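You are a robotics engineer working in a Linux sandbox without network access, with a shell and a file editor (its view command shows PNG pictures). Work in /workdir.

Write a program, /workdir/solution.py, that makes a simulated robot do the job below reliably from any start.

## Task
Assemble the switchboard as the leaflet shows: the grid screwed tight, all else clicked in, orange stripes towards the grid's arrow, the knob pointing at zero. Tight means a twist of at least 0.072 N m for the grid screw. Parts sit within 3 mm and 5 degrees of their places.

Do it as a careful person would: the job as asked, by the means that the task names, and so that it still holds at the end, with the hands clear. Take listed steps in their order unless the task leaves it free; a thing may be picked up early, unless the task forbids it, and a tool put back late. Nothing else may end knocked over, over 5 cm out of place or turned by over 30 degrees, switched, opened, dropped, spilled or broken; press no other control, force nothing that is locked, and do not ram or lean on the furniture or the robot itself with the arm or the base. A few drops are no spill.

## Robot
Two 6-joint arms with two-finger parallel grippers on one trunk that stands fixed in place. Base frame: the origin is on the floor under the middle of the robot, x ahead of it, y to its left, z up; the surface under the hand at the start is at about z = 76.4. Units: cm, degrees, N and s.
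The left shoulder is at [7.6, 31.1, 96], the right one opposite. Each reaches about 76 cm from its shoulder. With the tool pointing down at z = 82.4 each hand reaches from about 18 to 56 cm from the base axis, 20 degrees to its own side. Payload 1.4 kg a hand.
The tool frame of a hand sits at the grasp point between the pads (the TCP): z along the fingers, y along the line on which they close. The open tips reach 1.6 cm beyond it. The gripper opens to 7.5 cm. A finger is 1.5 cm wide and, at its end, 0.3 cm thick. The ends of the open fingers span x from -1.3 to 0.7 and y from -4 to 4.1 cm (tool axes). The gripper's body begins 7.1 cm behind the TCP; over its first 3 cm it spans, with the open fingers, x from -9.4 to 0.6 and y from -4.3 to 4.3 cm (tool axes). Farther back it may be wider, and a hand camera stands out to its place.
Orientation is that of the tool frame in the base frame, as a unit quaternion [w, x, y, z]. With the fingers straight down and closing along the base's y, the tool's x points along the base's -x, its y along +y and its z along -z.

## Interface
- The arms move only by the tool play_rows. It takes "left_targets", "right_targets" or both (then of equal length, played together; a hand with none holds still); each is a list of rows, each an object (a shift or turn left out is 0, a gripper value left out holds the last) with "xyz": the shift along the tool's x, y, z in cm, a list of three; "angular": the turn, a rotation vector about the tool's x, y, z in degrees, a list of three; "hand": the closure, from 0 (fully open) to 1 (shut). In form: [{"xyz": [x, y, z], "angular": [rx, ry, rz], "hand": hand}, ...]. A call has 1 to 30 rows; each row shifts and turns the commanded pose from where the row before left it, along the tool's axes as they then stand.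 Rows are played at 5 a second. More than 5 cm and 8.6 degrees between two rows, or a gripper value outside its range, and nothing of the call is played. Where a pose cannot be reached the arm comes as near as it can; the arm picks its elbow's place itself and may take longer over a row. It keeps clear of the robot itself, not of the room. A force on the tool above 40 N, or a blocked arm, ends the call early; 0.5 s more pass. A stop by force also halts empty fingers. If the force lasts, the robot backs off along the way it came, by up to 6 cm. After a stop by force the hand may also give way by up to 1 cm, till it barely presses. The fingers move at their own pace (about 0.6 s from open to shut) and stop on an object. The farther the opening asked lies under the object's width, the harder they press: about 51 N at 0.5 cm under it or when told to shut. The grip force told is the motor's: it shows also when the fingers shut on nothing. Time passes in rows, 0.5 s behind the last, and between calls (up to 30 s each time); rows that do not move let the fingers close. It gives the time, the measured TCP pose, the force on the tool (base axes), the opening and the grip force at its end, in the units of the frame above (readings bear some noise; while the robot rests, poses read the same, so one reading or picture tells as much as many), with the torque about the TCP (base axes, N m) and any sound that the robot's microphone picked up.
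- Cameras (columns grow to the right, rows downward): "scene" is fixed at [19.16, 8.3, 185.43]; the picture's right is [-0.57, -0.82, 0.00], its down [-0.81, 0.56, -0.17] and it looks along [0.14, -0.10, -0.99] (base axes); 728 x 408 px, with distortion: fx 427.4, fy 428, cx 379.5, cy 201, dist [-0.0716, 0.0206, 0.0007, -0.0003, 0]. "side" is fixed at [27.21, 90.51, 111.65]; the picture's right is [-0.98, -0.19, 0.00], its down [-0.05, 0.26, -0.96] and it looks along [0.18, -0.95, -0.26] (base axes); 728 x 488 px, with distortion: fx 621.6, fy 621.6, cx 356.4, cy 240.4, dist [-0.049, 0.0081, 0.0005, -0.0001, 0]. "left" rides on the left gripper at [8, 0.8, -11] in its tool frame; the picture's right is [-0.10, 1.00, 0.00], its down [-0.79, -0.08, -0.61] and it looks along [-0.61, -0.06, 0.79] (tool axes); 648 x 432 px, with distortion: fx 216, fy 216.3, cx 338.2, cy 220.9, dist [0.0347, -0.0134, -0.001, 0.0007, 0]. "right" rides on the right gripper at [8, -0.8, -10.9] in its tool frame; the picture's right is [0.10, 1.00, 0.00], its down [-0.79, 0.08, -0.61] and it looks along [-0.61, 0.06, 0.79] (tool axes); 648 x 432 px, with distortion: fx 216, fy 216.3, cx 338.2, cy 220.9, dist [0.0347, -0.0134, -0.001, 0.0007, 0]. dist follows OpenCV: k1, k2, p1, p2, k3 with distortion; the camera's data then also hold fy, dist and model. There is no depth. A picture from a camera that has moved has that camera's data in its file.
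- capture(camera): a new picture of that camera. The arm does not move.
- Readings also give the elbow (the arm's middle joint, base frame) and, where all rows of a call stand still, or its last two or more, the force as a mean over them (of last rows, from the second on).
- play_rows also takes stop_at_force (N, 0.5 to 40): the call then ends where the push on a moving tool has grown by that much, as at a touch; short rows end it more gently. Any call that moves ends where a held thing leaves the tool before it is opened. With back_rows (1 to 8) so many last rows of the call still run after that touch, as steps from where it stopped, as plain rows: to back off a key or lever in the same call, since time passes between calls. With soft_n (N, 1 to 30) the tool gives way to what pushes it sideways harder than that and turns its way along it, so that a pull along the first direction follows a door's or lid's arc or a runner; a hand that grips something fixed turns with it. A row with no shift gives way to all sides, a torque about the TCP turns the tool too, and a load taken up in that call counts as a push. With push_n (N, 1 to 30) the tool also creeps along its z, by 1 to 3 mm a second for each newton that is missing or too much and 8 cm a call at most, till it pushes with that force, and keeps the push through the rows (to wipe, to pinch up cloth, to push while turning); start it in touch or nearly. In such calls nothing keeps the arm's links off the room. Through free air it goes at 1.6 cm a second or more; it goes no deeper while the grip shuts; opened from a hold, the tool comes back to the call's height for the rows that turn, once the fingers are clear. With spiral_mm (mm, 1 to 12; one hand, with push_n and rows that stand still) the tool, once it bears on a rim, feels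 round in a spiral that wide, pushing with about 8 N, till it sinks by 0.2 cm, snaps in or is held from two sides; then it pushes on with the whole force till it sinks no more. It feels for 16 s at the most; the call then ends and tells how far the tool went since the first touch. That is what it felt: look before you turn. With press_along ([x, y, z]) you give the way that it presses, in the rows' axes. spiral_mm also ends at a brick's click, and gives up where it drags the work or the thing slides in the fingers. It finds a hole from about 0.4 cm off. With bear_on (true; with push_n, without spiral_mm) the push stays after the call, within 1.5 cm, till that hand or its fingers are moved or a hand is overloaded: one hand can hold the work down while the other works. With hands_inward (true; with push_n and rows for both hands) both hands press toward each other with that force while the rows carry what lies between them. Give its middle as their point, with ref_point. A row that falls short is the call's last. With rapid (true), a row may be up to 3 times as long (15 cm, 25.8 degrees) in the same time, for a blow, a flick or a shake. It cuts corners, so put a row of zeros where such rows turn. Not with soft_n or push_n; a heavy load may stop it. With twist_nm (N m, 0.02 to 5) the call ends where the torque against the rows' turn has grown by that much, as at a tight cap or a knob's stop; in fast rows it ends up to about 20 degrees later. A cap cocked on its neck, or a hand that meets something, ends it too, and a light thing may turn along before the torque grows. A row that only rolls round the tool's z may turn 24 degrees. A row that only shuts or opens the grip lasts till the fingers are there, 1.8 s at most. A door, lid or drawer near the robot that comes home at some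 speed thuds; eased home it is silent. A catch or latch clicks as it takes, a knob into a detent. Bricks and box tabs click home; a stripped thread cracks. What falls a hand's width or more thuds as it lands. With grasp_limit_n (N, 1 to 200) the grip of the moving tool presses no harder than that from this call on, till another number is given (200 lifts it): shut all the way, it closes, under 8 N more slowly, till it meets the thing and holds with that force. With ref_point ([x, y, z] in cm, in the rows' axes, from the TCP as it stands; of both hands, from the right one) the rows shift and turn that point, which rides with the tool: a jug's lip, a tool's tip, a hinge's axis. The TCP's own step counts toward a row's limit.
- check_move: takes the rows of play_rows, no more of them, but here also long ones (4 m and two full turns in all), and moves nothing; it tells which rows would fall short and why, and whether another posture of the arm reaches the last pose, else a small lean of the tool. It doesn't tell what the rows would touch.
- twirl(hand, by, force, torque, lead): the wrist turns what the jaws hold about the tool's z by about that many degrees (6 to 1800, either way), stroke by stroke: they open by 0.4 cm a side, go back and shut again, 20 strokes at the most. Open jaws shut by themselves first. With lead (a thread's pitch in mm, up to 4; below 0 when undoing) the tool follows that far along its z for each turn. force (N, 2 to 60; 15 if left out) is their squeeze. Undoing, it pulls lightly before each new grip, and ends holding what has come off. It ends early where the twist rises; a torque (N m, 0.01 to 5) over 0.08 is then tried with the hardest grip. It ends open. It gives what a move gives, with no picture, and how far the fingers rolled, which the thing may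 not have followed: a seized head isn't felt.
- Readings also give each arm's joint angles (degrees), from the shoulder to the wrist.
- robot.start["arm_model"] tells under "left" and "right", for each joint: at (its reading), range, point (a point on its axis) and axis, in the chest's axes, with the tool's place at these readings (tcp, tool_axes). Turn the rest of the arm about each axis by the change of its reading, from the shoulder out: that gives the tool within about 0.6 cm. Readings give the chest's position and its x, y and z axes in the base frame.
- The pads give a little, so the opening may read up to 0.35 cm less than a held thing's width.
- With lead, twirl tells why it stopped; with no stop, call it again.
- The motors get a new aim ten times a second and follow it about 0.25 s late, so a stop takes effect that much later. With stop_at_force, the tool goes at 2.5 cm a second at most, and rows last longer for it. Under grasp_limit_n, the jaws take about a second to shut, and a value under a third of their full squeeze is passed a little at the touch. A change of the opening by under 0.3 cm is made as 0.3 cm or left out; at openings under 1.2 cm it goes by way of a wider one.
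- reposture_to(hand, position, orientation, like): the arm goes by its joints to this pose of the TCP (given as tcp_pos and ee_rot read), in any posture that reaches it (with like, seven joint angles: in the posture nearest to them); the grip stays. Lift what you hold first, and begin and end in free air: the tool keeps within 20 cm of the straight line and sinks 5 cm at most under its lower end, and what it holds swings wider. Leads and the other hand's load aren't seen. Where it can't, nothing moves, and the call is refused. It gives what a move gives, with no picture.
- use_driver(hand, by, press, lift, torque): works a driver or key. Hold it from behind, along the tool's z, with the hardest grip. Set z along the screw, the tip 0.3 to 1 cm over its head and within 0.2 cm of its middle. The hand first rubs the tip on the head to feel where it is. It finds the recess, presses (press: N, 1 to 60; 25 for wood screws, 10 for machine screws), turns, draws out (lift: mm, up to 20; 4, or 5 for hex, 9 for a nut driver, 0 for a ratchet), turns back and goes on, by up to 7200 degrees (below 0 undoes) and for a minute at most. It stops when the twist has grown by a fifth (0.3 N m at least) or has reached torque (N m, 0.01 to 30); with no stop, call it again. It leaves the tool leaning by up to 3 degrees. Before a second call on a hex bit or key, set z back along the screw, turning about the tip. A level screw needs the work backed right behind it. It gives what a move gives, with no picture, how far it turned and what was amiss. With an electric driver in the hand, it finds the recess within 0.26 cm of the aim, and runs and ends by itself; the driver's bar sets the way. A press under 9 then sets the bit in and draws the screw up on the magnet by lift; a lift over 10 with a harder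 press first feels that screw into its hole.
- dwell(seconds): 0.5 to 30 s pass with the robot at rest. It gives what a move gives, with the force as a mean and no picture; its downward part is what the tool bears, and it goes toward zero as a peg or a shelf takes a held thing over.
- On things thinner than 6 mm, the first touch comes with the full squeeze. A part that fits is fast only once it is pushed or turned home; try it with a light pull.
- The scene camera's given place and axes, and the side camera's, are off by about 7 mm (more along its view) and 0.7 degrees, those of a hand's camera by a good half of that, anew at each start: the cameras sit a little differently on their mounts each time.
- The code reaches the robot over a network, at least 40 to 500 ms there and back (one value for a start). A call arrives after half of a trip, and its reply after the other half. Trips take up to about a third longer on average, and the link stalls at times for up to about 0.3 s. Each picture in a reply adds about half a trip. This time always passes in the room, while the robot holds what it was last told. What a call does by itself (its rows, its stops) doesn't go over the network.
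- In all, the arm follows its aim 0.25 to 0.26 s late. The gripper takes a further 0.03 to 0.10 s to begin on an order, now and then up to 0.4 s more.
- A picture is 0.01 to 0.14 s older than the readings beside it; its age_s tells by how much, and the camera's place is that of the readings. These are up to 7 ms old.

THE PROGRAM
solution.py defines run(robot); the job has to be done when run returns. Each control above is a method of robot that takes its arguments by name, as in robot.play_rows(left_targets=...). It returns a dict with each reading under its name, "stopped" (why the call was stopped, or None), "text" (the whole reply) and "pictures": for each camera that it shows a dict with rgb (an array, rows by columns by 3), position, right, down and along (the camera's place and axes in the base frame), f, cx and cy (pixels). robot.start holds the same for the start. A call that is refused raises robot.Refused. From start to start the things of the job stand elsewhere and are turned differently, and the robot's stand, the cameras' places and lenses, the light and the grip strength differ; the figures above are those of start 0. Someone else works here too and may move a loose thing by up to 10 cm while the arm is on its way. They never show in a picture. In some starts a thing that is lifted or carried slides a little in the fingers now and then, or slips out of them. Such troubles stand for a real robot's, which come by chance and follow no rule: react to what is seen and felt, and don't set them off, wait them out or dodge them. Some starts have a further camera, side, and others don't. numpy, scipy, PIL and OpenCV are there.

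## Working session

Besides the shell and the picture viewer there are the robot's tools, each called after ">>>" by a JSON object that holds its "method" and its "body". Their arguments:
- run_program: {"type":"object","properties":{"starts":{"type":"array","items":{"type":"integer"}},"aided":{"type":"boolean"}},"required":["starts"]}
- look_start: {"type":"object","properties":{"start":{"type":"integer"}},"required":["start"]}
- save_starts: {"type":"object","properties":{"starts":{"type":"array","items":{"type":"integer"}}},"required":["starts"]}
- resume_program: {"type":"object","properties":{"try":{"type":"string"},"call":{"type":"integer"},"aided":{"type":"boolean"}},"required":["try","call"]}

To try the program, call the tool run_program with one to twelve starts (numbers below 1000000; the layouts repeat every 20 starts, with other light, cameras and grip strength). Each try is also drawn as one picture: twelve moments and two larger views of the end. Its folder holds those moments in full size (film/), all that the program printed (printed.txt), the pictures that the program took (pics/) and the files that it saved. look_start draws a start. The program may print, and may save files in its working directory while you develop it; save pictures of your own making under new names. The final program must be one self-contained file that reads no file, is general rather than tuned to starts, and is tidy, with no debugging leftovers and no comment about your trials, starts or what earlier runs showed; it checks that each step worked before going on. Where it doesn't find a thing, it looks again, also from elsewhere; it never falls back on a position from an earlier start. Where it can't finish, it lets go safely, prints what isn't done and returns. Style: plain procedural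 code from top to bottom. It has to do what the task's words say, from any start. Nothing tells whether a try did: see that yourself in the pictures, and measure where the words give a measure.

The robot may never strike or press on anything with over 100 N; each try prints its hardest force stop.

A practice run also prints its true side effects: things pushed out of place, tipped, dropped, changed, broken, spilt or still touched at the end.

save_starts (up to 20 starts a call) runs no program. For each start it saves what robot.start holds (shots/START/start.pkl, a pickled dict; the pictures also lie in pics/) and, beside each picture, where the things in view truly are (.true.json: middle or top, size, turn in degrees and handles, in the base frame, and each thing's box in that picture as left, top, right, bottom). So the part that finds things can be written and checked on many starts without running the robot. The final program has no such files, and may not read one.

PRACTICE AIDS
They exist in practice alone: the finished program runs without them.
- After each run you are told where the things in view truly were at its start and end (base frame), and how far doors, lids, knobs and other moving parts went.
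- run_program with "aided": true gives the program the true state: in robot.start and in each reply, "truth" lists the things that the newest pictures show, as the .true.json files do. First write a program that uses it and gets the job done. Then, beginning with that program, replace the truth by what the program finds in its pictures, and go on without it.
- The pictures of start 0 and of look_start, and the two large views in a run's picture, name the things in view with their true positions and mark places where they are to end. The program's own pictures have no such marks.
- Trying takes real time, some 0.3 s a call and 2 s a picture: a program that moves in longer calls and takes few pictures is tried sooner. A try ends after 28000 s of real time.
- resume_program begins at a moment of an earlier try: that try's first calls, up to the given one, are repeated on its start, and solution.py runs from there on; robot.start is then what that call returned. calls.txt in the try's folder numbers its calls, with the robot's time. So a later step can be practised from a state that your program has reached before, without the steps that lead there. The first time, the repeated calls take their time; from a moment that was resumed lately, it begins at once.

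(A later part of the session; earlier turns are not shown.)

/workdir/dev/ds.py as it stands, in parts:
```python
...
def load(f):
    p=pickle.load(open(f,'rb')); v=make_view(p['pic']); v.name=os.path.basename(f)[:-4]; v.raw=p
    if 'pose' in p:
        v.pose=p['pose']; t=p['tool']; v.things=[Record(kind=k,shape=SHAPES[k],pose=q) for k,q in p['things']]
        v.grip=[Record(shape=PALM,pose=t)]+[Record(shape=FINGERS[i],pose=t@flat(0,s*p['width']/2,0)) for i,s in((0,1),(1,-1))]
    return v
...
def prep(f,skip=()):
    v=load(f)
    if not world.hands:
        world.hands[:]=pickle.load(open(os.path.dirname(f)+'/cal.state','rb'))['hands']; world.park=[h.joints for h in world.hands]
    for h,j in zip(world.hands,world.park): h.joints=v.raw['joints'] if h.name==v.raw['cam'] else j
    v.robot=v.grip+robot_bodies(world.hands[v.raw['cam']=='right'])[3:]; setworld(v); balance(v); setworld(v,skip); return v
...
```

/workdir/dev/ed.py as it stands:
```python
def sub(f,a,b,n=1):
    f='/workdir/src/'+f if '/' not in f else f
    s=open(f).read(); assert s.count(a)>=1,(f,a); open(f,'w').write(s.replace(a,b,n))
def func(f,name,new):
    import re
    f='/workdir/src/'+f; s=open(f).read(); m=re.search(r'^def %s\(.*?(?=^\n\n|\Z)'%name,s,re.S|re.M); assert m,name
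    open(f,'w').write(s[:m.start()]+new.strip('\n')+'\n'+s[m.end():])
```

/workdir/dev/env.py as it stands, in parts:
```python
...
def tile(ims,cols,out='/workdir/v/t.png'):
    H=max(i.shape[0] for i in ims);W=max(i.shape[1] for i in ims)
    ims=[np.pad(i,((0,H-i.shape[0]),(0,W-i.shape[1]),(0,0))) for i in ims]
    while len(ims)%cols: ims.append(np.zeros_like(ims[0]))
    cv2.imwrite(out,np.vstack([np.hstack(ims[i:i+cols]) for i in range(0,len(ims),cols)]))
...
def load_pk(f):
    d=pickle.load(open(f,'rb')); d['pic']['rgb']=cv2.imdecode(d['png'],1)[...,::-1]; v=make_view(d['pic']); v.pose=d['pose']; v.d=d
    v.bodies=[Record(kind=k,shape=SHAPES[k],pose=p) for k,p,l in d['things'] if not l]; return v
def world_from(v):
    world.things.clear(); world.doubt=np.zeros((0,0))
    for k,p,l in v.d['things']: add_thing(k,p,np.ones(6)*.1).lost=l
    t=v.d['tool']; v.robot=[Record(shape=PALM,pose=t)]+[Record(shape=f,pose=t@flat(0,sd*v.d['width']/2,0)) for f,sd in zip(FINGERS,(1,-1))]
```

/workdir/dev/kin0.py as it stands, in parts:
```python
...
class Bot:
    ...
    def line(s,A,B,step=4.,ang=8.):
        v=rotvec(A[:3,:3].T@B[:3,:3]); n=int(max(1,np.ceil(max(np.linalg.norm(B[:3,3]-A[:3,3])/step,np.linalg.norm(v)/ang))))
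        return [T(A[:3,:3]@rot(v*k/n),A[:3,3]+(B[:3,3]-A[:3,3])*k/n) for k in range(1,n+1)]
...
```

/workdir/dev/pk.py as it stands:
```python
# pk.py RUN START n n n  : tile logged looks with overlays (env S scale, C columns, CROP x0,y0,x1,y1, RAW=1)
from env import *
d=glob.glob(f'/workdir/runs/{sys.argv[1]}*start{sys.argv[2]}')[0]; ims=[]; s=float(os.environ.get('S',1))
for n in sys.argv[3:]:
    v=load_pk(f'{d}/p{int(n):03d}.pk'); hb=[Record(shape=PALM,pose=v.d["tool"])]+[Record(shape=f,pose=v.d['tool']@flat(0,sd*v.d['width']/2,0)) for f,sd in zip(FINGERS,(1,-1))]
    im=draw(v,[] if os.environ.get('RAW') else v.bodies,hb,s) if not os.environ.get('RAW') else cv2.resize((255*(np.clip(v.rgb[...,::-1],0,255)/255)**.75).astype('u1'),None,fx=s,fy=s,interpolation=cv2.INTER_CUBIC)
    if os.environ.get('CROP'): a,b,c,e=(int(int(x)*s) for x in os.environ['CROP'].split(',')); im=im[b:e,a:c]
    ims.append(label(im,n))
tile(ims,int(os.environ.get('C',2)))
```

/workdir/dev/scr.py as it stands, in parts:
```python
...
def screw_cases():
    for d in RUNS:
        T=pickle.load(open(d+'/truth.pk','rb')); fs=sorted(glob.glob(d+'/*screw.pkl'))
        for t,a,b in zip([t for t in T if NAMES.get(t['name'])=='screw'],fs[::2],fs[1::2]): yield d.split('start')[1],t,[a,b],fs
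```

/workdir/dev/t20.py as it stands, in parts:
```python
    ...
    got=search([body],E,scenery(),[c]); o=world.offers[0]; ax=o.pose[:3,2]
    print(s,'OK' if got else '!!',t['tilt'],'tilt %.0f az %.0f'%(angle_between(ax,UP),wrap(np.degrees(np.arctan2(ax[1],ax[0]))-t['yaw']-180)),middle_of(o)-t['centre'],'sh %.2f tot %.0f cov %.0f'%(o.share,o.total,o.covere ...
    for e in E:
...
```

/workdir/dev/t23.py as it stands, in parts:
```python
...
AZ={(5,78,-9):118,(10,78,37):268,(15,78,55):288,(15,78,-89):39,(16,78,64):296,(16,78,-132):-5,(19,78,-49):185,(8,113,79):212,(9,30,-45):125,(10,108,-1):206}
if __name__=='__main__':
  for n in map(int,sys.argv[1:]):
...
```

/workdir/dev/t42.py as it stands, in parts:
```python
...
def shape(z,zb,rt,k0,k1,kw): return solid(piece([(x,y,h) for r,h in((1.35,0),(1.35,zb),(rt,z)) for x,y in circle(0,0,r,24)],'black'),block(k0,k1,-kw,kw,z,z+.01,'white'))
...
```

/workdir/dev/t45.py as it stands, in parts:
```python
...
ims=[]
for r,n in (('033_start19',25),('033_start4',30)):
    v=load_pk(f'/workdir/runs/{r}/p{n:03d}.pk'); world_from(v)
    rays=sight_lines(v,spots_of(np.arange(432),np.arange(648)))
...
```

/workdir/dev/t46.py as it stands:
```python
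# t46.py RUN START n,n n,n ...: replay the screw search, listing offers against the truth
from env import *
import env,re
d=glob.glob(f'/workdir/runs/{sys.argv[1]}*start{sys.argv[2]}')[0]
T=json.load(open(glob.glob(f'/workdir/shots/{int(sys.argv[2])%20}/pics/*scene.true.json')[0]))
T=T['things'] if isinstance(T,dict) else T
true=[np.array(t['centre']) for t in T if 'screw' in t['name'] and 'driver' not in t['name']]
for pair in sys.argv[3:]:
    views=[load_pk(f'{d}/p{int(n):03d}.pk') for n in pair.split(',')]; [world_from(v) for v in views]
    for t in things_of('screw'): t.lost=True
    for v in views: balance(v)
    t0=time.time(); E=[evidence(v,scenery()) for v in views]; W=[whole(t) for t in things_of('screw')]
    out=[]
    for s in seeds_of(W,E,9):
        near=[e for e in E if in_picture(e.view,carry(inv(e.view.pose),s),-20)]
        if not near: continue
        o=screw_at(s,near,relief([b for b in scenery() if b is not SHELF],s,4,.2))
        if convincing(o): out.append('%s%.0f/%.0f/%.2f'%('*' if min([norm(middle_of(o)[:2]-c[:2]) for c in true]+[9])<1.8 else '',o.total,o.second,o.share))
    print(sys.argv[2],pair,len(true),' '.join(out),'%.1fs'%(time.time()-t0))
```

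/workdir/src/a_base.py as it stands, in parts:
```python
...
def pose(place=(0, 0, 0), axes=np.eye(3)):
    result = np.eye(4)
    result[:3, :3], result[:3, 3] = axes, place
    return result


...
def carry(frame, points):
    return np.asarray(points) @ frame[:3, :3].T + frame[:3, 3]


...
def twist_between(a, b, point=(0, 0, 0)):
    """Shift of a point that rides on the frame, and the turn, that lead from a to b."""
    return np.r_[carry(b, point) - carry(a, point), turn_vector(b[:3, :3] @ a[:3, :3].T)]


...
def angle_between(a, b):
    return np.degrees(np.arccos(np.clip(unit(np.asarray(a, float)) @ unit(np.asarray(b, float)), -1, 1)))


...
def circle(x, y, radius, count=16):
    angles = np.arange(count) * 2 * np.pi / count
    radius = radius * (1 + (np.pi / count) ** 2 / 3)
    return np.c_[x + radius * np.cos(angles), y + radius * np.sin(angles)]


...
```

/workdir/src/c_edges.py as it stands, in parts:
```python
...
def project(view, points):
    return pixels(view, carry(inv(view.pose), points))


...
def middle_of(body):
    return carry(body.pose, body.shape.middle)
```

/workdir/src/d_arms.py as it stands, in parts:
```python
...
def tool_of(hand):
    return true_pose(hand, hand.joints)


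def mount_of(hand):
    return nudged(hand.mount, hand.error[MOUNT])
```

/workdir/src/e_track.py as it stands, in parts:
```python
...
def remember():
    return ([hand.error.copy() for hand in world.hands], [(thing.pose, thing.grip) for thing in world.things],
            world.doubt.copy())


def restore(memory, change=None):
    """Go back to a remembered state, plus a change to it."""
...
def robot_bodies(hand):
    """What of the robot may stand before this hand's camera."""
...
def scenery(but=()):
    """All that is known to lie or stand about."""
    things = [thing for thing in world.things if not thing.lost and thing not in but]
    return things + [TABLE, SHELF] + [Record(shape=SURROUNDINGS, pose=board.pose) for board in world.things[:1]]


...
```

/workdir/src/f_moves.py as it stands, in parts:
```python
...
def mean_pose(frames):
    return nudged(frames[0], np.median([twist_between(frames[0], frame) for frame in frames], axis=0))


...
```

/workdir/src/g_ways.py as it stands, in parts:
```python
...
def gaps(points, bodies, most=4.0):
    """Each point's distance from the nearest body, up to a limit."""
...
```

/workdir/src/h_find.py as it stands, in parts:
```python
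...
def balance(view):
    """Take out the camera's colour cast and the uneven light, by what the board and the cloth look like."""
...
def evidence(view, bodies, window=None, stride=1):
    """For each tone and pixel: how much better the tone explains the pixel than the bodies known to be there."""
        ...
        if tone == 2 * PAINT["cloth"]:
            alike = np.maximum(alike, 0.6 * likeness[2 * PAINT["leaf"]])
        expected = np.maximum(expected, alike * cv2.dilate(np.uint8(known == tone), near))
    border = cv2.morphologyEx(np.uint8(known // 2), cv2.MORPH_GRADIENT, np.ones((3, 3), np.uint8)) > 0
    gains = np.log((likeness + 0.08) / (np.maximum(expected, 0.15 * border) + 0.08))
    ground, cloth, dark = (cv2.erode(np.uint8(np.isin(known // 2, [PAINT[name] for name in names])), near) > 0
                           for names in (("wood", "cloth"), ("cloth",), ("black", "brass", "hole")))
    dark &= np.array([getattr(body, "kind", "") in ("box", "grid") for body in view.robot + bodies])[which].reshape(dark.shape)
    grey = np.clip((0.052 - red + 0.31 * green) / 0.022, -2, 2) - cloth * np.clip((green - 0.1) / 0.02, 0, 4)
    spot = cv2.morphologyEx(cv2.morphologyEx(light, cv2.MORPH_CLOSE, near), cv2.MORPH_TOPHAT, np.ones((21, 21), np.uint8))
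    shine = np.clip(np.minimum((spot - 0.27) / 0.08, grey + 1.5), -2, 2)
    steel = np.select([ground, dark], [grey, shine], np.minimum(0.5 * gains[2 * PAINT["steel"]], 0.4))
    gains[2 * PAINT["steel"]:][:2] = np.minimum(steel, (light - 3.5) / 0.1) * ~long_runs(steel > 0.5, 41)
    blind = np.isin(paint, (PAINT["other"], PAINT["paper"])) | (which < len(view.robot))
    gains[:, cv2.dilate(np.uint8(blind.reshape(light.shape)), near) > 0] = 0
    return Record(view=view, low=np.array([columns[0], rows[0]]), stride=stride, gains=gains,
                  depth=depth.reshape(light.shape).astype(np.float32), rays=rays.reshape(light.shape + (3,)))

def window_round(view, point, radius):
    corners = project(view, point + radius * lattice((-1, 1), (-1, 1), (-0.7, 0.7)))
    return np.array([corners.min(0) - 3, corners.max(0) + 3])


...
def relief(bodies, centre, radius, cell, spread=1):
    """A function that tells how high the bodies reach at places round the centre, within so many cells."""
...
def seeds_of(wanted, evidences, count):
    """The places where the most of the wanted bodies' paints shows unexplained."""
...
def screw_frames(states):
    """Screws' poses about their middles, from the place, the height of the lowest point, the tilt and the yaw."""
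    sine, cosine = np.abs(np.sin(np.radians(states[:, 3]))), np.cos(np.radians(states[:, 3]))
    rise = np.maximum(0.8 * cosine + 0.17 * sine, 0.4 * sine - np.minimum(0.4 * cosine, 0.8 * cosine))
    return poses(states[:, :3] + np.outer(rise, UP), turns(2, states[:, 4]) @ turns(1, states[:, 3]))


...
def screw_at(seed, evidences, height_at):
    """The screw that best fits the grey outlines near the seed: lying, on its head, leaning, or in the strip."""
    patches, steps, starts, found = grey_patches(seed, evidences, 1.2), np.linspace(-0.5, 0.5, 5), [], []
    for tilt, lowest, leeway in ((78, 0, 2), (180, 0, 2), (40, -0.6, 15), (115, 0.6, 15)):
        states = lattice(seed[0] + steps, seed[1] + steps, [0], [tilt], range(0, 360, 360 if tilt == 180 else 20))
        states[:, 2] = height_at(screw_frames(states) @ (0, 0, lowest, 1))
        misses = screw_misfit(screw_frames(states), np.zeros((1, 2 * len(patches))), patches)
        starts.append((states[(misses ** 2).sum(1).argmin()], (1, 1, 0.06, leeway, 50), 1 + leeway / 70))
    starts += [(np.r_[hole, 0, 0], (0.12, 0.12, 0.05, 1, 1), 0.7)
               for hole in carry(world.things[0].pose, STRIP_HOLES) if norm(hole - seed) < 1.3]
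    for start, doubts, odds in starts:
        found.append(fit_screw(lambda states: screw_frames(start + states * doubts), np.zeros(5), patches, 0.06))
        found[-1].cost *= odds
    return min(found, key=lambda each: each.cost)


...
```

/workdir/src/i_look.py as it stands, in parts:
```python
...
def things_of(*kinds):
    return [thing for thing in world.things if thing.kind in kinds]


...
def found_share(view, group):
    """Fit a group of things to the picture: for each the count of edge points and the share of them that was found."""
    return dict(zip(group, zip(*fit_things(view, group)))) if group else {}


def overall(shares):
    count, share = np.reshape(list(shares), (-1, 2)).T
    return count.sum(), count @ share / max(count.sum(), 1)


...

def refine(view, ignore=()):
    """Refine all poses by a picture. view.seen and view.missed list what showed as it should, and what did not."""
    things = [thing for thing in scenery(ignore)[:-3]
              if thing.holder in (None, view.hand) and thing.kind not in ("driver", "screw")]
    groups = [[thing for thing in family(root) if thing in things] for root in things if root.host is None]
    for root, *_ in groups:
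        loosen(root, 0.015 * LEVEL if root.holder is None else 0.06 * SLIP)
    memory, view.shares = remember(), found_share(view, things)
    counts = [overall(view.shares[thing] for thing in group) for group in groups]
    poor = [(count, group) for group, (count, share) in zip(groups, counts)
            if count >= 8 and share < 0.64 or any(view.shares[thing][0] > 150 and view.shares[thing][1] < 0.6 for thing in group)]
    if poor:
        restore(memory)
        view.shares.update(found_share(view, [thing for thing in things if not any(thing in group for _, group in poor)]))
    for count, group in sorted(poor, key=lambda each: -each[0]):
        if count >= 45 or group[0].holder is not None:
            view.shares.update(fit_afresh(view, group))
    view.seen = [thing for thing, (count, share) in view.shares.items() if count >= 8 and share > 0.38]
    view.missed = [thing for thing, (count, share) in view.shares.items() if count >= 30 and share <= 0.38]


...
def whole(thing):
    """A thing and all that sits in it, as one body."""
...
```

```bash
cd /workdir/dev; cat > t49.py <<'E'
# t49.py RUN START x,y n n : zoomed raw + steel evidence + fitted screw round a place
from env import *
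d=glob.glob(f'/workdir/runs/{sys.argv[1]}*start{sys.argv[2]}')[0]; c=np.r_[[float(a) for a in sys.argv[3].split(',')],77.3][:3]
views=[load_pk(f'{d}/p{int(n):03d}.pk') for n in sys.argv[4:]]; [world_from(v) for v in views]
for t in things_of('screw'): t.lost=True
for v in views: balance(v)
E=[evidence(v,scenery(),window_round(v,c,3.4)) for v in views]; W=[whole(things_of('screw')[0])]
S=seeds_of(W,E,1); O=[screw_at(S[0],E,relief([b for b in scenery() if b is not SHELF],S[0],4,.2))]; ims=[]
for o in O: print(S[0].round(1),middle_of(o).round(2),'tilt %.0f az %.0f'%(angle_between(o.pose[:3,2],UP),np.degrees(np.arctan2(o.pose[1,2],o.pose[0,2]))),round(o.total),round(o.second),round(o.share,2))
for v,e in zip(views,E):
    h,w=e.depth.shape; K=4; raw=np.clip(v.rgb[e.low[1]:e.low[1]+h,e.low[0]:e.low[0]+w,::-1]*1.15,0,255).astype('u1')
    g=cv2.cvtColor(np.uint8(np.clip(128+60*e.gains[2*PAINT['steel']],0,255)),cv2.COLOR_GRAY2BGR)
    for im in (raw,g):
        im=cv2.resize(im,None,fx=K,fy=K,interpolation=cv2.INTER_NEAREST)
        p=((project(v,carry(O[0].pose,[(0,0,0),(0,0,1.4)]))-e.low+.5)*K).astype(int)
        cv2.line(im,tuple(p[0].tolist()),tuple(p[1].tolist()),(0,0,255),1); cv2.circle(im,tuple(p[1].tolist()),6,(0,0,255),1)
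        x,y=((project(v,c)-e.low)*K).astype(int); ims.append(np.pad(im,((130,130),(130,130),(0,0)))[max(y,0):max(y,0)+260,max(x,0):max(x,0)+260])
tile(ims,4)
E
python t49.py 034 1 62.9,3.6 23 24
```

```text
[63.4  4.1 77.6] [63.72  4.1  77.04] tilt 113 az 175 167 22 0.71
```

View /workdir/v/t.png

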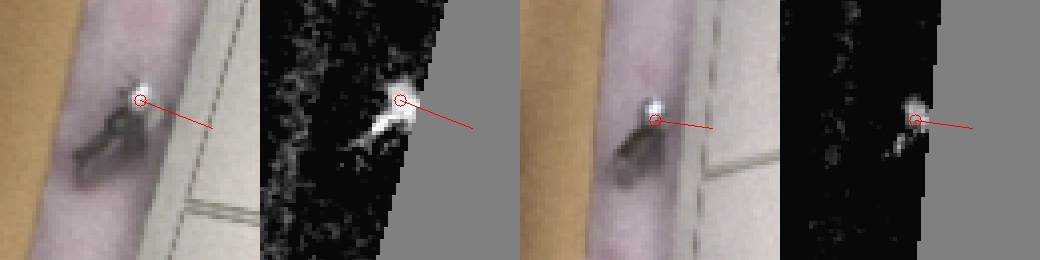

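```bash
cd /workdir/dev; cat scr.py | cut -c1-200; cat > t50.py <<'E'
from scr import *
cases=[]
for s,t,fs,_ in screw_cases():
    if t['centre'][2]<77.25: cases+=[(prep(f),np.array(t['centre'])) for f in fs]
for r,ns,c in (('034_start1',(23,24),(62.8,3.5,76.7)),('033_start1',(38,39,40),(62.8,3.5,76.7)),('033_start9',(25,26,27),(67.6,-4.1,77.2)),('033_start19',(25,26),(57.7,-2.1,77.0))):
    for n in ns:
        v=load_pk(f'/workdir/runs/{r}/p{n:03d}.pk'); world_from(v); balance(v); cases.append((v,np.array(c)))
ims=[]
for v,c in cases[::1][-24:]:
    x,y=project(v,c).astype(int); R=20
    p=np.pad(cv2.GaussianBlur(v.rgb,(0,0),.5),((R,R),(R,R),(0,0)),'edge')[y:y+2*R,x:x+2*R]
    if p.shape[:2]!=(2*R,2*R): continue
    light,red,green=np.moveaxis(np.log(p+6)@TO_TONE.T,-1,0)
    old=np.clip((0.052-red+0.31*green)/0.022,-2,2)-np.clip((green-0.1)/0.02,0,4)
    new=np.clip((0.085-red+0.8*green)/0.035,-2,2)-np.clip((green-0.1-.8*np.clip(red,0,.1))/0.02,0,4)
    g=lambda a: np.repeat(np.clip(128+60*a,0,255)[...,None],3,-1)
    ims.append(cv2.resize(np.vstack([np.clip(p[...,::-1]*1.15,0,255),g(old),g(new)]).astype('u1'),None,fx=2.7,fy=2.7,interpolation=cv2.INTER_NEAREST))
tile(ims,12); print(len(cases),TONES[2*PAINT['cloth']],TONES[2*PAINT['leaf']],TONES[2*PAINT['wood']])
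E
python t50.py
```

```text
from ds import *
def screw_cases():
    for d in RUNS:
        T=pickle.load(open(d+'/truth.pk','rb')); fs=sorted(glob.glob(d+'/*screw.pkl'))
        for t,a,b in zip([t for t in T if NAMES.get(t['name'])=='screw'],fs[::2],fs[1::2]): yield d.split('start')[1],t,[a,b],fs
22 [ 5.1   0.09 -0.02] [4.96 0.05 0.18] [4.7  0.19 0.31]
```

View /workdir/v/t.png

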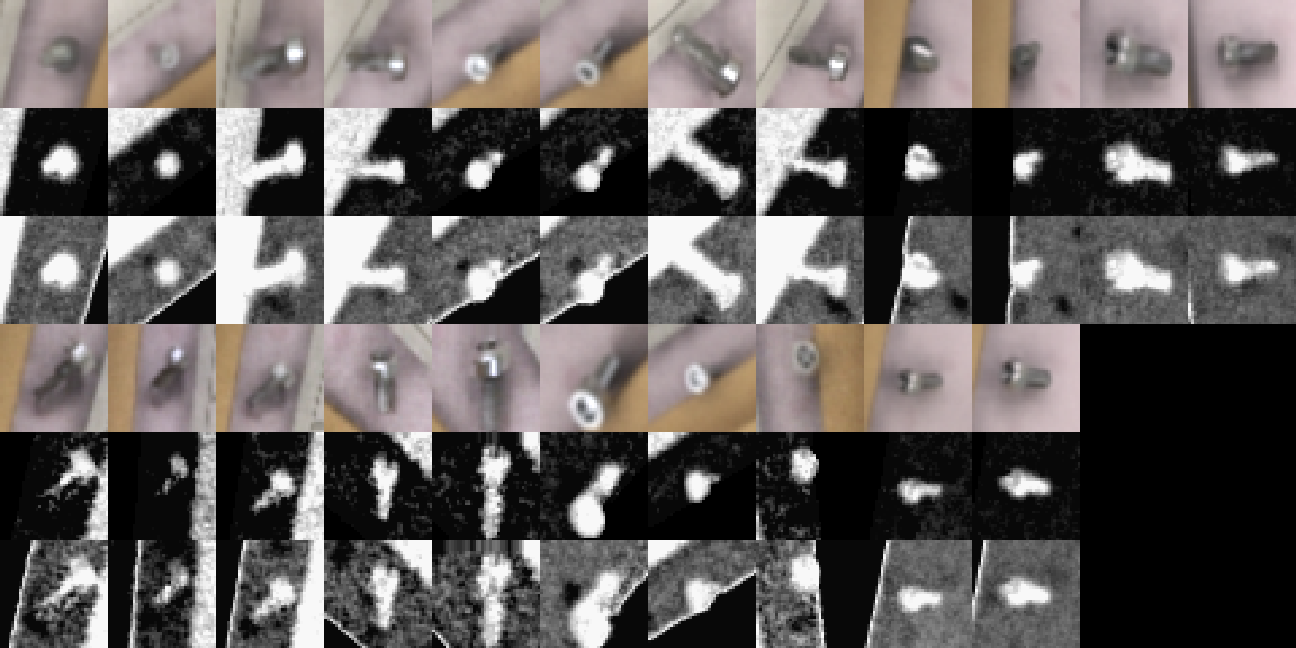

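```bash
cd /workdir/dev; python - <<'E'
from ed import *
sub('h_find.py','''    grey = np.clip((0.052 - red + 0.31 * green) / 0.022, -2, 2) - cloth * np.clip((green - 0.1) / 0.02, 0, 4)
''','''    pink = red - 0.31 * green
    bare = np.float32(cloth & (pink > 0.07) & (pink < 0.17))
    sums = cv2.GaussianBlur(np.dstack([bare * (pink - 0.096), bare]), (0, 0), 7)
    pink -= cloth * np.maximum(sums[..., 0] / (sums[..., 1] + 0.02), 0)
    grey = np.clip((0.052 - pink) / 0.022, -2, 2) - cloth * np.clip((green - 0.1) / 0.02, 0, 4)
''')
sub('h_find.py','''        found[-1].cost *= odds
''','''        ends = carry(found[-1].pose, [(0, 0, 0), (0, 0, 1.6)])
        found[-1].cost *= odds * (1 - 3 * min(gaps(ends, scenery()[-1:]).min() + 0.1, 0))
''')
sub('h_find.py','''(180, 0, 2), (40, -0.6, 15), (115, 0.6, 15)):''','''(180, 0, 2), (40, -0.6, 15), (115, 0.6, 15)):''')
E
python t49.py 034 1 62.9,3.6 23 24;python t46.py 033 1 38,39 40,41;python t46.py 033 9 25,26 27,28; python t46.py 033 19 25,26
```

```text
[63.4  4.1 77.6] [63.68  4.14 77.  ] tilt 106 az -178 210 53 0.73
1 38,39 2 *407/154/0.79 *167/30/0.82 *318/132/0.66 *398/155/0.79 *334/124/0.70 96/6/0.48 *160/23/0.80 5.9s
1 40,41 2 *502/106/0.73 *134/14/0.76 *352/104/0.58 290/0/0.67 *505/107/0.72 *293/82/0.64 *326/93/0.53 295/0/0.62 6.1s
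9 25,26 2 *626/143/0.87 *459/123/0.89 109/32/0.66 *669/153/0.89 133/47/0.77 *643/126/0.85 *482/132/0.77 *484/126/0.69 7.2s
9 27,28 2 *658/212/0.81 *286/136/0.73 140/0/0.64 *498/212/0.79 *508/150/0.79 *575/184/0.82 *473/158/0.80 *227/63/0.63 *381/0/0.73 6.8s
19 25,26 2 *650/227/0.89 *262/107/0.82 *650/228/0.89 *651/228/0.89 *650/227/0.89 *262/107/0.82 *682/237/0.89 *650/227/0.89 *255/104/0.82 6.9s
```

View /workdir/v/t.png

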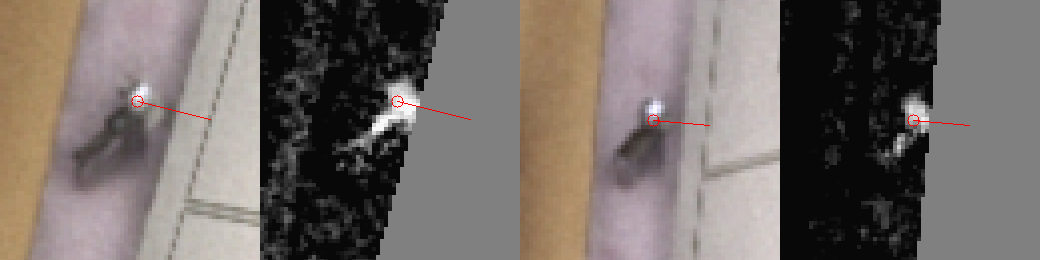

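```bash
cd /workdir/dev; python - <<'E'
from ed import *
sub('h_find.py','''        ends = carry(found[-1].pose, [(0, 0, 0), (0, 0, 1.6)])
        found[-1].cost *= odds * (1 - 3 * min(gaps(ends, scenery()[-1:]).min() + 0.1, 0))
''','''        found[-1].cost *= odds
''')
sub('h_find.py','''np.linspace(-0.5, 0.5, 5), [], []''','''np.linspace(-0.7, 0.7, 6), [], []''')
sub('h_find.py','''        starts.append((states[(misses ** 2).sum(1).argmin()], (1, 1, 0.06, leeway, 50), 1 + leeway / 70))''','''        in_leaflet = gaps(screw_frames(states)[:, :3] @ (0, 0, -0.8, 1), scenery()[-1:]) < -0.25
        starts.append((states[((misses ** 2).sum(1) + 1e4 * in_leaflet).argmin()], (1, 1, 0.06, leeway, 50), 1 + leeway / 70))''')
E
python t49.py 034 1 62.9,3.6 23 24; python t49.py 033 1 62.9,3.6 38 39;  python t49.py 033 1 62.9,3.6 40 41; sed -i 's/got=search.*/o=screw_at(c,E,relief([b for b in scenery() if b is not SHELF],c,4,.2)); got=convincing(o) and o.second>15; ax=o.pose[:3,2]/; s/,\[(float(a),b) for a,b in o.costs\]//' t20.py; python t20.py | cut -c1-120
```

```text
[63.4  4.1 77.6] [63.07  3.81 76.67] tilt 78 az 56 234 58 0.7
[62.9  3.6 77.6] [62.78  3.38 76.72] tilt 77 az 51 407 154 0.79
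[62.9  3.6 77.6] [62.79  3.35 76.67] tilt 80 az 44 501 106 0.73
0 OK 0 tilt 0 az -90 [0.01 0.05 0.  ] sh 0.87 tot 189 cov 107 0.4s
0 OK 0 tilt 0 az -90 [ 0.04 -0.01  0.06] sh 0.93 tot 647 cov 266 1.0s
2 OK 0 tilt 0 az -91 [-0.01 -0.04  0.02] sh 0.92 tot 404 cov 176 0.7s
2 OK 0 tilt 0 az -91 [0.   0.01 0.04] sh 0.91 tot 451 cov 204 0.9s
4 OK 0 tilt 0 az -90 [-0.    0.01  0.03] sh 0.91 tot 402 cov 182 0.6s
4 OK 0 tilt 0 az 90 [0.01 0.05 0.03] sh 0.91 tot 346 cov 157 0.6s
5 OK 78 tilt 78 az -53 [-0.04  0.07  0.02] sh 0.85 tot 563 cov 342 1.0s
5 OK 0 tilt 0 az -90 [ 0.01 -0.02  0.04] sh 0.92 tot 650 cov 256 0.9s
8 OK 180 tilt 180 az -161 [ 0.   -0.01  0.03] sh 0.92 tot 359 cov 167 0.5s
8 OK 113 tilt 111 az -47 [ 0.04  0.13 -0.02] sh 0.88 tot 477 cov 251 0.5s
9 OK 30 tilt 38 az -10 [ 0.02  0.06 -0.04] sh 0.91 tot 397 cov 187 0.4s
9 OK 0 tilt 0 az -90 [0.02 0.05 0.04] sh 0.91 tot 710 cov 334 1.1s
10 OK 108 tilt 97 az 27 [-0.04  0.05 -0.19] sh 0.86 tot 619 cov 325 0.6s
10 OK 78 tilt 77 az 51 [ 0.01  0.11 -0.01] sh 0.84 tot 517 cov 296 0.6s
15 OK 78 tilt 78 az 53 [0.13 0.06 0.01] sh 0.80 tot 240 cov 176 0.4s
15 OK 78 tilt 77 az -52 [0.1  0.17 0.02] sh 0.79 tot 515 cov 356 0.8s
16 OK 78 tilt 77 az 52 [ 0.12 -0.03  0.06] sh 0.84 tot 521 cov 333 0.8s
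16 OK 78 tilt 78 az -53 [0.1  0.   0.02] sh 0.86 tot 753 cov 445 1.0s
19 OK 180 tilt 180 az 106 [0.04 0.06 0.04] sh 0.88 tot 382 cov 196 0.5s
19 OK 78 tilt 79 az 53 [0.25 0.05 0.01] sh 0.83 tot 535 cov 310 0.5s
```

```bash
cd /workdir; sed -n '/FIT grid/,/FIT grid ->/p' runs/033_start9/log.txt | grep -v "said: left hand out" | cut -c7-175 | head -60; ./fn line_up lower_in press click_in feel_tip
```

```text
c69   FIT grid
c72       . p35 l 
c74       . p36 l 
c74     inspect True grid[58.1, 26.7, 79.1] yaw 0 tilt 1  TRUE d[-0.03  0.01 -0.02] yaw 0 tilt 0
c74     plan left HOME cost 1.7 tilt 6 hold 6 w1.3 open 2.9 pad [0.15 1.35] away [0.  0.  3.5]
c78       . p37 l 
c81       . p38 l 
c86       . p39 l gri:632/0.9
c86     take True w 1.29 g 55.1 slip [-0.06  0.01 -0.    0.03 -0.31  0.14]  TRUE d[-0.08 -0.07 -0.01] yaw 0 tilt 1
c88         . p40 l boa:95/0.0 box:131/0.0 gri:607/0.9 pla:72/0.0 soc:55/0.0 MISSED board box plate socket
c88       line_up False off [ 0.   -2.63  3.47  0.1   0.3  -0.32] 
c88     put_home False off [ 0.   -2.63  3.47  0.1   0.3  -0.32] 
c90       afresh rocker [-0.08 -0.13 -0.06  0.04 -0.05 -0.62] 95/0.66
c90       afresh rocker [ 0.    0.18 -0.01 -0.06 -0.01  1.39] 76/0.78
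c90       afresh rocker [-0.05  0.38 -0.04  0.01  0.01 -0.15] 70/0.74
c90       . p41 l gri:629/0.9
c95     set_down grid[58.1, 26.7, 79.1] yaw 0 tilt 1
c95     seek box
c97       afresh rocker [-0.98  0.63 -0.02  0.03 -0.01 -2.85] 71/0.86
c97       afresh rocker [-0.97  0.88 -0.    0.02  0.01 -1.79] 68/0.82
c97       afresh rocker [-0.85  0.34 -0.03  0.06  0.03 -0.95] 69/0.87
c97       afresh grid [-1.05  0.52  0.   -0.29  0.29 -1.13] 64/0.98
c97       afresh rocker [-0.73  1.14  0.01  0.02  0.01 -1.33] 45/0.76
c97       . p42 l boa:169/0.0 pla:256/0.0 reg:66/0.0 MISSED board plate regulator
c99       afresh rocker [ 0.81 -0.89 -0.03 -0.04 -0.01  1.32] 88/0.93
c99       afresh rocker [ 0.74 -0.72 -0.02 -0.05  0.01  1.27] 87/0.92
c99       afresh rocker [ 0.63 -0.92  0.   -0.22  0.04  0.37] 69/0.86
c99       afresh rocker [ 0.69 -0.59 -0.01 -0.   -0.01  1.04] 61/0.87
c99       . p43 l gri:41/0.0 MISSED grid
c101      afresh grid [ 0.74 -0.36  0.    0.17 -0.25  0.93] 190/0.91
c101      . p44 l 
c103      . p45 l 
c103    seek -> True
c103       box[44.6, 2.1, 79.4] yaw 0 tilt 1  TRUE d[0. 0. 0.] yaw 0 tilt 0
c105    . p46 l 
c107      . p47 l 
c109      . p48 l 
c109    inspect True grid[58.0, 26.8, 79.1] yaw -0 tilt 1  TRUE d[-0.01 -0.06  0.04] yaw 0 tilt 0
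c109    plan left HOME cost 1.8 tilt 12 hold 12 w1.3 open 2.9 pad [0.15 1.35] away [0.  0.  3.5]
c112      . p49 l 
c114      . p50 l 
c118      . p51 l gri:701/0.8
c118    take True w 1.31 g 55.5 slip [-0.05  0.01 -0.01  0.14 -0.01  0.01]  TRUE d[-0.11 -0.14  0.03] yaw -1 tilt 1
c120        . p52 l gri:698/0.8
c123        . p53 l box:93/0.0 gri:693/0.8 MISSED box
c123      line_up False off [ 0.04  0.16  0.87  0.17 -0.11  0.25] 
c123    put_home False off [ 0.04  0.16  0.87  0.17 -0.11  0.25] 
c125      . p54 l gri:707/0.8
c129    set_down grid[58.0, 26.8, 79.1] yaw -0 tilt 1
c129    seek box
c131      . p55 l 
c133      . p56 l 
c133    seek -> True
c133       box[44.6, 2.1, 79.4] yaw 0 tilt 1  TRUE d[ 0.  0. -0.] yaw 0 tilt 0
c135    . p57 l 
c137      . p58 l 
c139      . p59 l 
c139    inspect True grid[58.1, 26.7, 79.1] yaw -1 tilt 1  TRUE d[-0.04 -0.01 -0.06] yaw -1 tilt 0
c139    plan left HOME cost 2.1 tilt 6 hold 6 w1.3 open 2.9 pad [0.15 1.35] away [0.  0.  3.5]
c143      . p60 l 
def line_up(part, plan):
    """Bring a held part right over its seat. Tells whether both showed and the grip still allows it to go in."""
    hand, entry, box = plan.hand, ENTRIES[part.kind][0], root_host(part.base)

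    def aim(height):
        return shifted(seat_of(part) @ plan.spin, height * UP) @ inv(part.grip)

    def in_sight():
        shown = not let_fall(hand) and sight(hand, part)
        if box_share(world.view)[0] >= 30 and not box_shows(world.view):
            lose(box)
        return shown and not box.lost

    # A large part hides its seat, so it first stands a little aside.
    aside = unit(aim(0)[:3, 0] * (1, 1, 0)) * (part.shape.radius > 6)
    outlooks = poses(aim(entry + 3)[:3, 3] - np.outer((5, 2.5, 0), aside), aim(0)[:3, :3])
    handy = (joint_room(joints_for(hand, outlooks)) > 2) & (clearance(hand, outlooks, hand.width, obstacles(), part, 3) > 0.8)
    if not travel(hand, outlooks[np.argmax(handy | [0, 0, 1])]) or not in_sight():
        return False
    if not slide(hand, aim(entry + 2.2), aim(entry + 0.7)):
        return False
    if part.kind == "screw":
        feel_tip(part, plan)
    for index in range(4):
        if not settle(hand, aim(entry + 0.4), 0.05, 3) or not in_sight():
            return False
        miss = twist_between(part.pose, shifted(seat_of(part) @ plan.spin, (entry + 0.4) * UP))
        if norm(miss[:2]) < 0.05 + 0.015 * index and norm(miss[3:]) < (5 if part.kind == "screw" else 0.8):
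            break
    lowest = aim(ENTRIES[part.kind][1] - 0.1 if part.kind == "screw" else 0.1)
    return (joint_room(joints_for(hand, lowest)) > 0 and norm(miss[:2]) < 0.25
            and clearance(hand, lowest[None], hand.width, obstacles(part))[0] > -0.15)

def lower_in(part, plan):
    """Lower the part into its seat, feeling for it if it stands on the rim; tells whether it has entered."""
    hand, (entry, inside) = plan.hand, ENTRIES[part.kind]
    slide(hand, shifted(tool_of(hand), -0.6 * UP), step=0.3)
    press(hand, 4, 1.6)
    if height_over_seat(part, plan) > inside:
        press(hand, 8, spiral_mm=3)
    return height_over_seat(part, plan) < inside

def press(hand, force, seconds=1.2, **options):
    """Push straight down on the work, which may shift under it; tells whether something clicked."""
    loosen(things_of("box")[0], 0.2 * LEVEL)
    loosen(things_of("grid")[0], 0.05 * LEVEL * (things_of("grid")[0].host is not None))
    play(hand, [{}] * round(5 * seconds), push_n=force, press_along=(-tool_of(hand)[2, :3]).tolist(), **options)
    return "heard:" in world.reply["text"]

def click_in(part, hand):
    """Press on a part that stands in its seat with the fingertips, ever harder, till it clicks or is felt to be home."""
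    axes, opening = tool_of(hand)[:3, :3], 1.4 * (part.kind == "regulator")
    tip = axes @ (0.08 + np.clip(-8 * axes[2, 0], -0.52, 0.52), 0, 1.62)
    set_opening(hand, opening, grasp_limit_n=200)
    for aside in (0, 0.5, -0.5):
        if aside and not box_shows(look(hand, [part])):
            return False
        top = carry(seat_of(part), (aside, 0, TOPS[part.kind]))
        above = pose(top - tip + (ENTRIES[part.kind][1] + 0.2) * UP, axes)
        slide(hand, shifted(above, UP), above, step=1.5)
        settle(hand, above, 0.1, 2)
        clicked = press(hand, 8, 1.6) or press(hand, 19, 1.6) or press(hand, 30, 1.6)
        for _ in range(8):
            if not clicked and hand.force[2] < 36:
                play(hand, [dict(xyz=(-0.1 * axes[2]).tolist())] + [{}] * 2)
                clicked = "heard:" in world.reply["text"]
        press(hand, 4)
        height = (tool_of(hand)[:3, 3] + tip - top)[2]
        slide(hand, shifted(tool_of(hand), 1.2 * UP), shifted(tool_of(hand), 3 * UP), step=1.2)
        if abs(height) < (0.45 if clicked else 0.15):
            return True
    return False

def feel_tip(screw, plan):
    """Touch the grid beside the hole with a screw's tip, which tells how far it stands out of the fingers."""
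    hand = plan.hand
    slide(hand, shifted(tool_of(hand), screw.base.pose[:3, 0]))
    press(hand, 4)
    screw.pose = shifted(screw.pose, np.clip(ENTRIES["screw"][0] - height_over_seat(screw, plan), -0.6, 0.6) * UP)
    screw.grip = inv(tool_of(hand)) @ screw.pose
    slide(hand, shifted(tool_of(hand), 0.8 * UP))
```

```bash
cd /workdir/dev; sed -n 40,75p env.py | cut -c1-250; grep -n "before" t4[0-3].py t3*.py | head -5 | cut -c1-250;  C=3 S=0.67 python pk.py 033 9 40 42 53
```

```text
            if not any(o['name']==t['name'] and norm(np.subtract(o.get('centre',0),t.get('centre',0)))<.6 for o in th.values()): th[len(th)]=t
    T=list(th.values()); names=[t['name'] for t in T]
    if 'switchboard kit board' not in names:
        b=T[names.index('surface box')]; a=np.radians(b['yaw']+90); T.append(dict(name='switchboard kit board',centre=[b['centre'][0]+5.5*np.cos(a),b['centre'][1]+5.5*np.sin(a),77.2],yaw=b['yaw'],tilt=0))
    return T
def load_pk(f):
    d=pickle.load(open(f,'rb')); d['pic']['rgb']=cv2.imdecode(d['png'],1)[...,::-1]; v=make_view(d['pic']); v.pose=d['pose']; v.d=d
    v.bodies=[Record(kind=k,shape=SHAPES[k],pose=p) for k,p,l in d['things'] if not l]; return v
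def world_from(v):
    world.things.clear(); world.doubt=np.zeros((0,0))
    for k,p,l in v.d['things']: add_thing(k,p,np.ones(6)*.1).lost=l
    t=v.d['tool']; v.robot=[Record(shape=PALM,pose=t)]+[Record(shape=f,pose=t@flat(0,sd*v.d['width']/2,0)) for f,sd in zip(FINGERS,(1,-1))]
```

View /workdir/v/t.png

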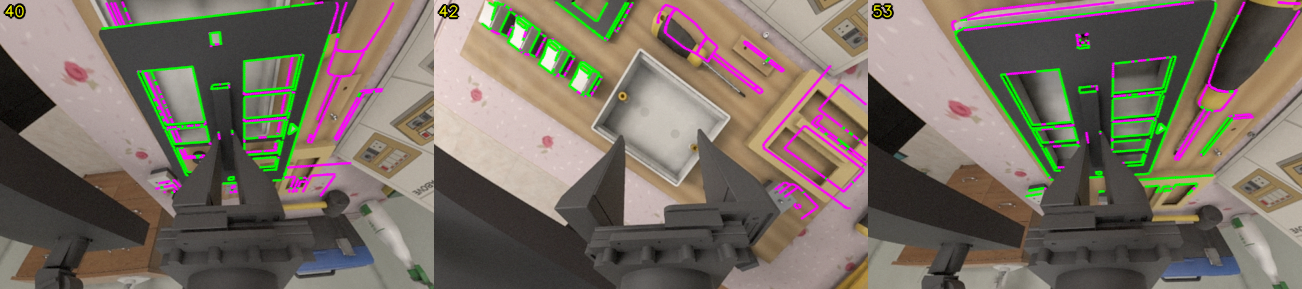

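```bash
cd /workdir/dev; python - <<'E'
from ed import *
sub('i_look.py','''def refine(view, ignore=()):''','''def agreement(view, groups):
    """The mean share of edges found, over the groups at rest that show well; None unless there are several."""
    counts = [overall(view.shares[thing] for thing in group) for group in groups if group[0].holder is None]
    shares = [share for count, share in counts if count >= 30]
    return np.mean(shares) if len(shares) > 1 else None


def doubt_arm(view, groups, memory):
    """Where most things show off their places at once, try whether the arm's error has been misjudged instead.

    Returns the state from before the picture, with more doubt of the arm if that explains the picture."""
    before, shares, after = agreement(view, groups), view.shares, remember()
    for slack in (0.25, 0.6) * (before is not None and before < 0.5):
        restore(memory)
        world.doubt[view.hand.slot, view.hand.slot] += np.diag((slack * ERROR_DOUBT) ** 2)
        doubtful, view.shares = remember(), found_share(view, list(shares))
        if (agreement(view, groups) or 0) > max(0.6, before + 0.2):
            return doubtful
    restore(after)
    view.shares = shares
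    return memory


def refine(view, ignore=()):''')
sub('i_look.py','''    memory, view.shares = remember(), found_share(view, things)
''','''    memory, view.shares = remember(), found_share(view, things)
    memory = doubt_arm(view, groups, memory)
''')
E
grep -n "L.before=" live.py | cut -c200-500; cat > t51.py <<'E'
# t51.py RUN START n.. : replay refine from the state before each picture
from env import *
import env
np.set_printoptions(suppress=True,precision=2,linewidth=200)
def replay(f):
    v=load_pk(f); b=pickle.loads(v.d['before']); world.__dict__.update(b['world']); world.things=[]
    for t in b['things']: world.things.append(Thing(**t,shape=SHAPES[t['kind']]))
    for t in world.things:
        t.host=None if t.host is None else world.things[t.host]; t.holder=None if t.holder is None else [h for h in world.hands if h.name==t.holder][0]
    for h in world.hands: h.held=([t for t in world.things if t.holder is h]+[None])[0]
    v.hand=[h for h in world.hands if h.name==v.d['hand']][0]; v.width=v.hand.width; v.robot=robot_bodies(v.hand); v.pose=tool_of(v.hand)@mount_of(v.hand)
    return v
if __name__=='__main__':
  for n in sys.argv[3:]:
    v=replay(f'/workdir/runs/{sys.argv[1]}_start{sys.argv[2]}/p{int(n):03d}.pk'); e=v.hand.error.copy(); p=v.pose; t0=time.time()
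    refine(v); print(n,' '.join(f'{t.kind[:3]}:{c}/{s:.1f}' for t,(c,s) in v.shares.items() if c>8),twist_between(p,v.pose),(v.hand.error-e)[:6],'%.1fs'%(time.time()-t0))
E
python t51.py 033 9 40 41 42 43 52 53
```

```text
rip','lost')}|dict(host=t.host and world.things.index(t.host),holder=t.holder and t.holder.name) for t in world.things],ignore=[world.things.index(t) for t in ignore]))Traceback (most recent call last):
  File "/workdir/dev/t51.py", line 16, in <module>
    refine(v); print(n,' '.join(f'{t.kind[:3]}:{c}/{s:.1f}' for t,(c,s) in v.shares.items() if c>8),twist_between(p,v.pose),(v.hand.error-e)[:6],'%.1fs'%(time.time()-t0))
    ~~~~~~^^^
  File "/workdir/src/i_look.py", line 97, in refine
    memory = doubt_arm(view, groups, memory)
  File "/workdir/src/i_look.py", line 78, in doubt_arm
    for slack in (0.25, 0.6) * (before is not None and before < 0.5):
                 ~~~~~~~~~~~~^~~~~~~~~~~~~~~~~~~~~~~~~~~~~~~~~~~~~~~
TypeError: can't multiply sequence by non-int of type 'numpy.bool'
```

```bash
cd /workdir/dev; python - <<'E'
from ed import *
sub('i_look.py','''(0.25, 0.6) * (before is not None and before < 0.5):''','''(0.25, 0.6) if before is not None and before < 0.5 else ():''')
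E
python t51.py 033 9 40 41 42 43 52 53; grep -n "\* *(.* [<>=]" ../src/*.py | grep "\] \*\|) \* (" | cut -c1-190 | grep "\[" | head -12
```

```text
40 boa:96/0.0 box:133/0.0 gri:607/0.9 pla:72/0.0 kno:17/0.0 soc:55/0.0 reg:10/0.2 [-0.   -0.    0.   -0.02  0.01  0.  ] [ 0. -0.  0.  0.  0.  0.] 3.2s
41 boa:67/0.7 gri:629/0.9 roc:70/0.7 roc:106/0.7 roc:76/0.8 roc:95/0.7 [ 0.08 -0.12 -0.02  0.06 -0.33  0.1 ] [-0.01 -0.03  0.11 -0.11 -0.    0.  ] 1.3s
42 boa:169/1.0 gri:62/1.0 pla:251/0.9 roc:72/0.9 roc:77/0.9 roc:78/1.0 roc:69/0.8 reg:25/1.0 [ 0.42 -0.14  1.16 -2.   -1.29  0.01] [ 0.04 -0.63 -0.59 -0.97  0.09 -0.02] 0.9s
43 boa:147/0.9 gri:36/0.1 pla:198/0.9 roc:59/0.1 roc:100/0.2 roc:87/0.1 roc:79/0.2 reg:35/0.9 [0.16 0.19 0.09 0.22 0.41 0.06] [ 0.1  -0.09 -0.11  0.61 -0.03  0.09] 0.9s
52 boa:106/0.9 box:131/0.7 gri:698/0.8 pla:115/0.9 kno:15/0.4 soc:51/0.9 reg:25/0.9 [-0.02  0.04 -0.06  0.06  0.12 -0.04] [-0.03 -0.01 -0.06  0.06  0.03 -0.04] 1.0s
53 boa:146/0.9 box:93/0.0 gri:693/0.8 pla:59/1.0 kno:14/0.3 soc:52/0.9 [ 0.04  0.07  0.02  0.05 -0.03  0.16] [ 0.    0.02 -0.03  0.03 -0.    0.  ] 1.4s
../src/h_find.py:301:    frames = [offer.pose] + [nudged(offer.pose, np.r_[0, 0, 0, 180 * offer.pose[:3, 0]], middle_of(offer))] * (offer.kind == "knob")
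../src/h_find.py:309:    best = max(variants, key=lambda variant: variant.total + 4 * variant.pose[2, 2] * np.sqrt(offer.covered) * (offer.kind == "knob"))
../src/k_work.py:142:    aside = unit(aim(0)[:3, 0] * (1, 1, 0)) * (part.shape.radius > 6)
```

```bash
cd /workdir/dev; cat > t52.py <<'E'
from env import *
np.set_printoptions(suppress=True,precision=2,linewidth=200)
for d in sys.argv[1:]:
  R=[]
  for f in sorted(glob.glob(f'/workdir/runs/{d}/p*.pk')):
    p=pickle.load(open(f,'rb')); b=pickle.loads(p['before']); h=[h for h in b['world']['hands'] if h.name==p['hand']][0]
    t=twist_between(mean_pose(h.mounts),h.mounts[-1]); R.append((norm(t[:3]),norm(t[3:]),p['pic'].get('age_s',-1)))
    if R[-1][0]>.3 or R[-1][1]>.6: print(d,f[-7:-3],t,p['pic'].get('age_s'))
  print(d,np.percentile(R,[50,90],axis=0).ravel())
E
python t52.py 033_start9 033_start0 033_start4 030_start3; sed -n 86,88p ../runs/033_start9/calls.txt;  sed -n 94,99p ../runs/033_start9/calls.txt
```

```text
033_start9 p028 [ 0.12 -0.31 -0.09  0.03  0.17  0.02] 0.028
033_start9 [0.08 0.1  0.04 0.15 0.17 0.05]
033_start0 [0.08 0.09 0.04 0.19 0.16 0.05]
033_start4 [0.09 0.09 0.04 0.2  0.14 0.05]
030_start3 [0.06 0.09 0.04 0.18 0.15 0.05]
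86 198.6 s capture
87 202.2 s play_rows
88 202.3 s capture
94 213.7 s play_rows
95 215.2 s play_rows
96 217.9 s play_rows
97 218.0 s capture
98 221.7 s play_rows
99 221.9 s capture
```

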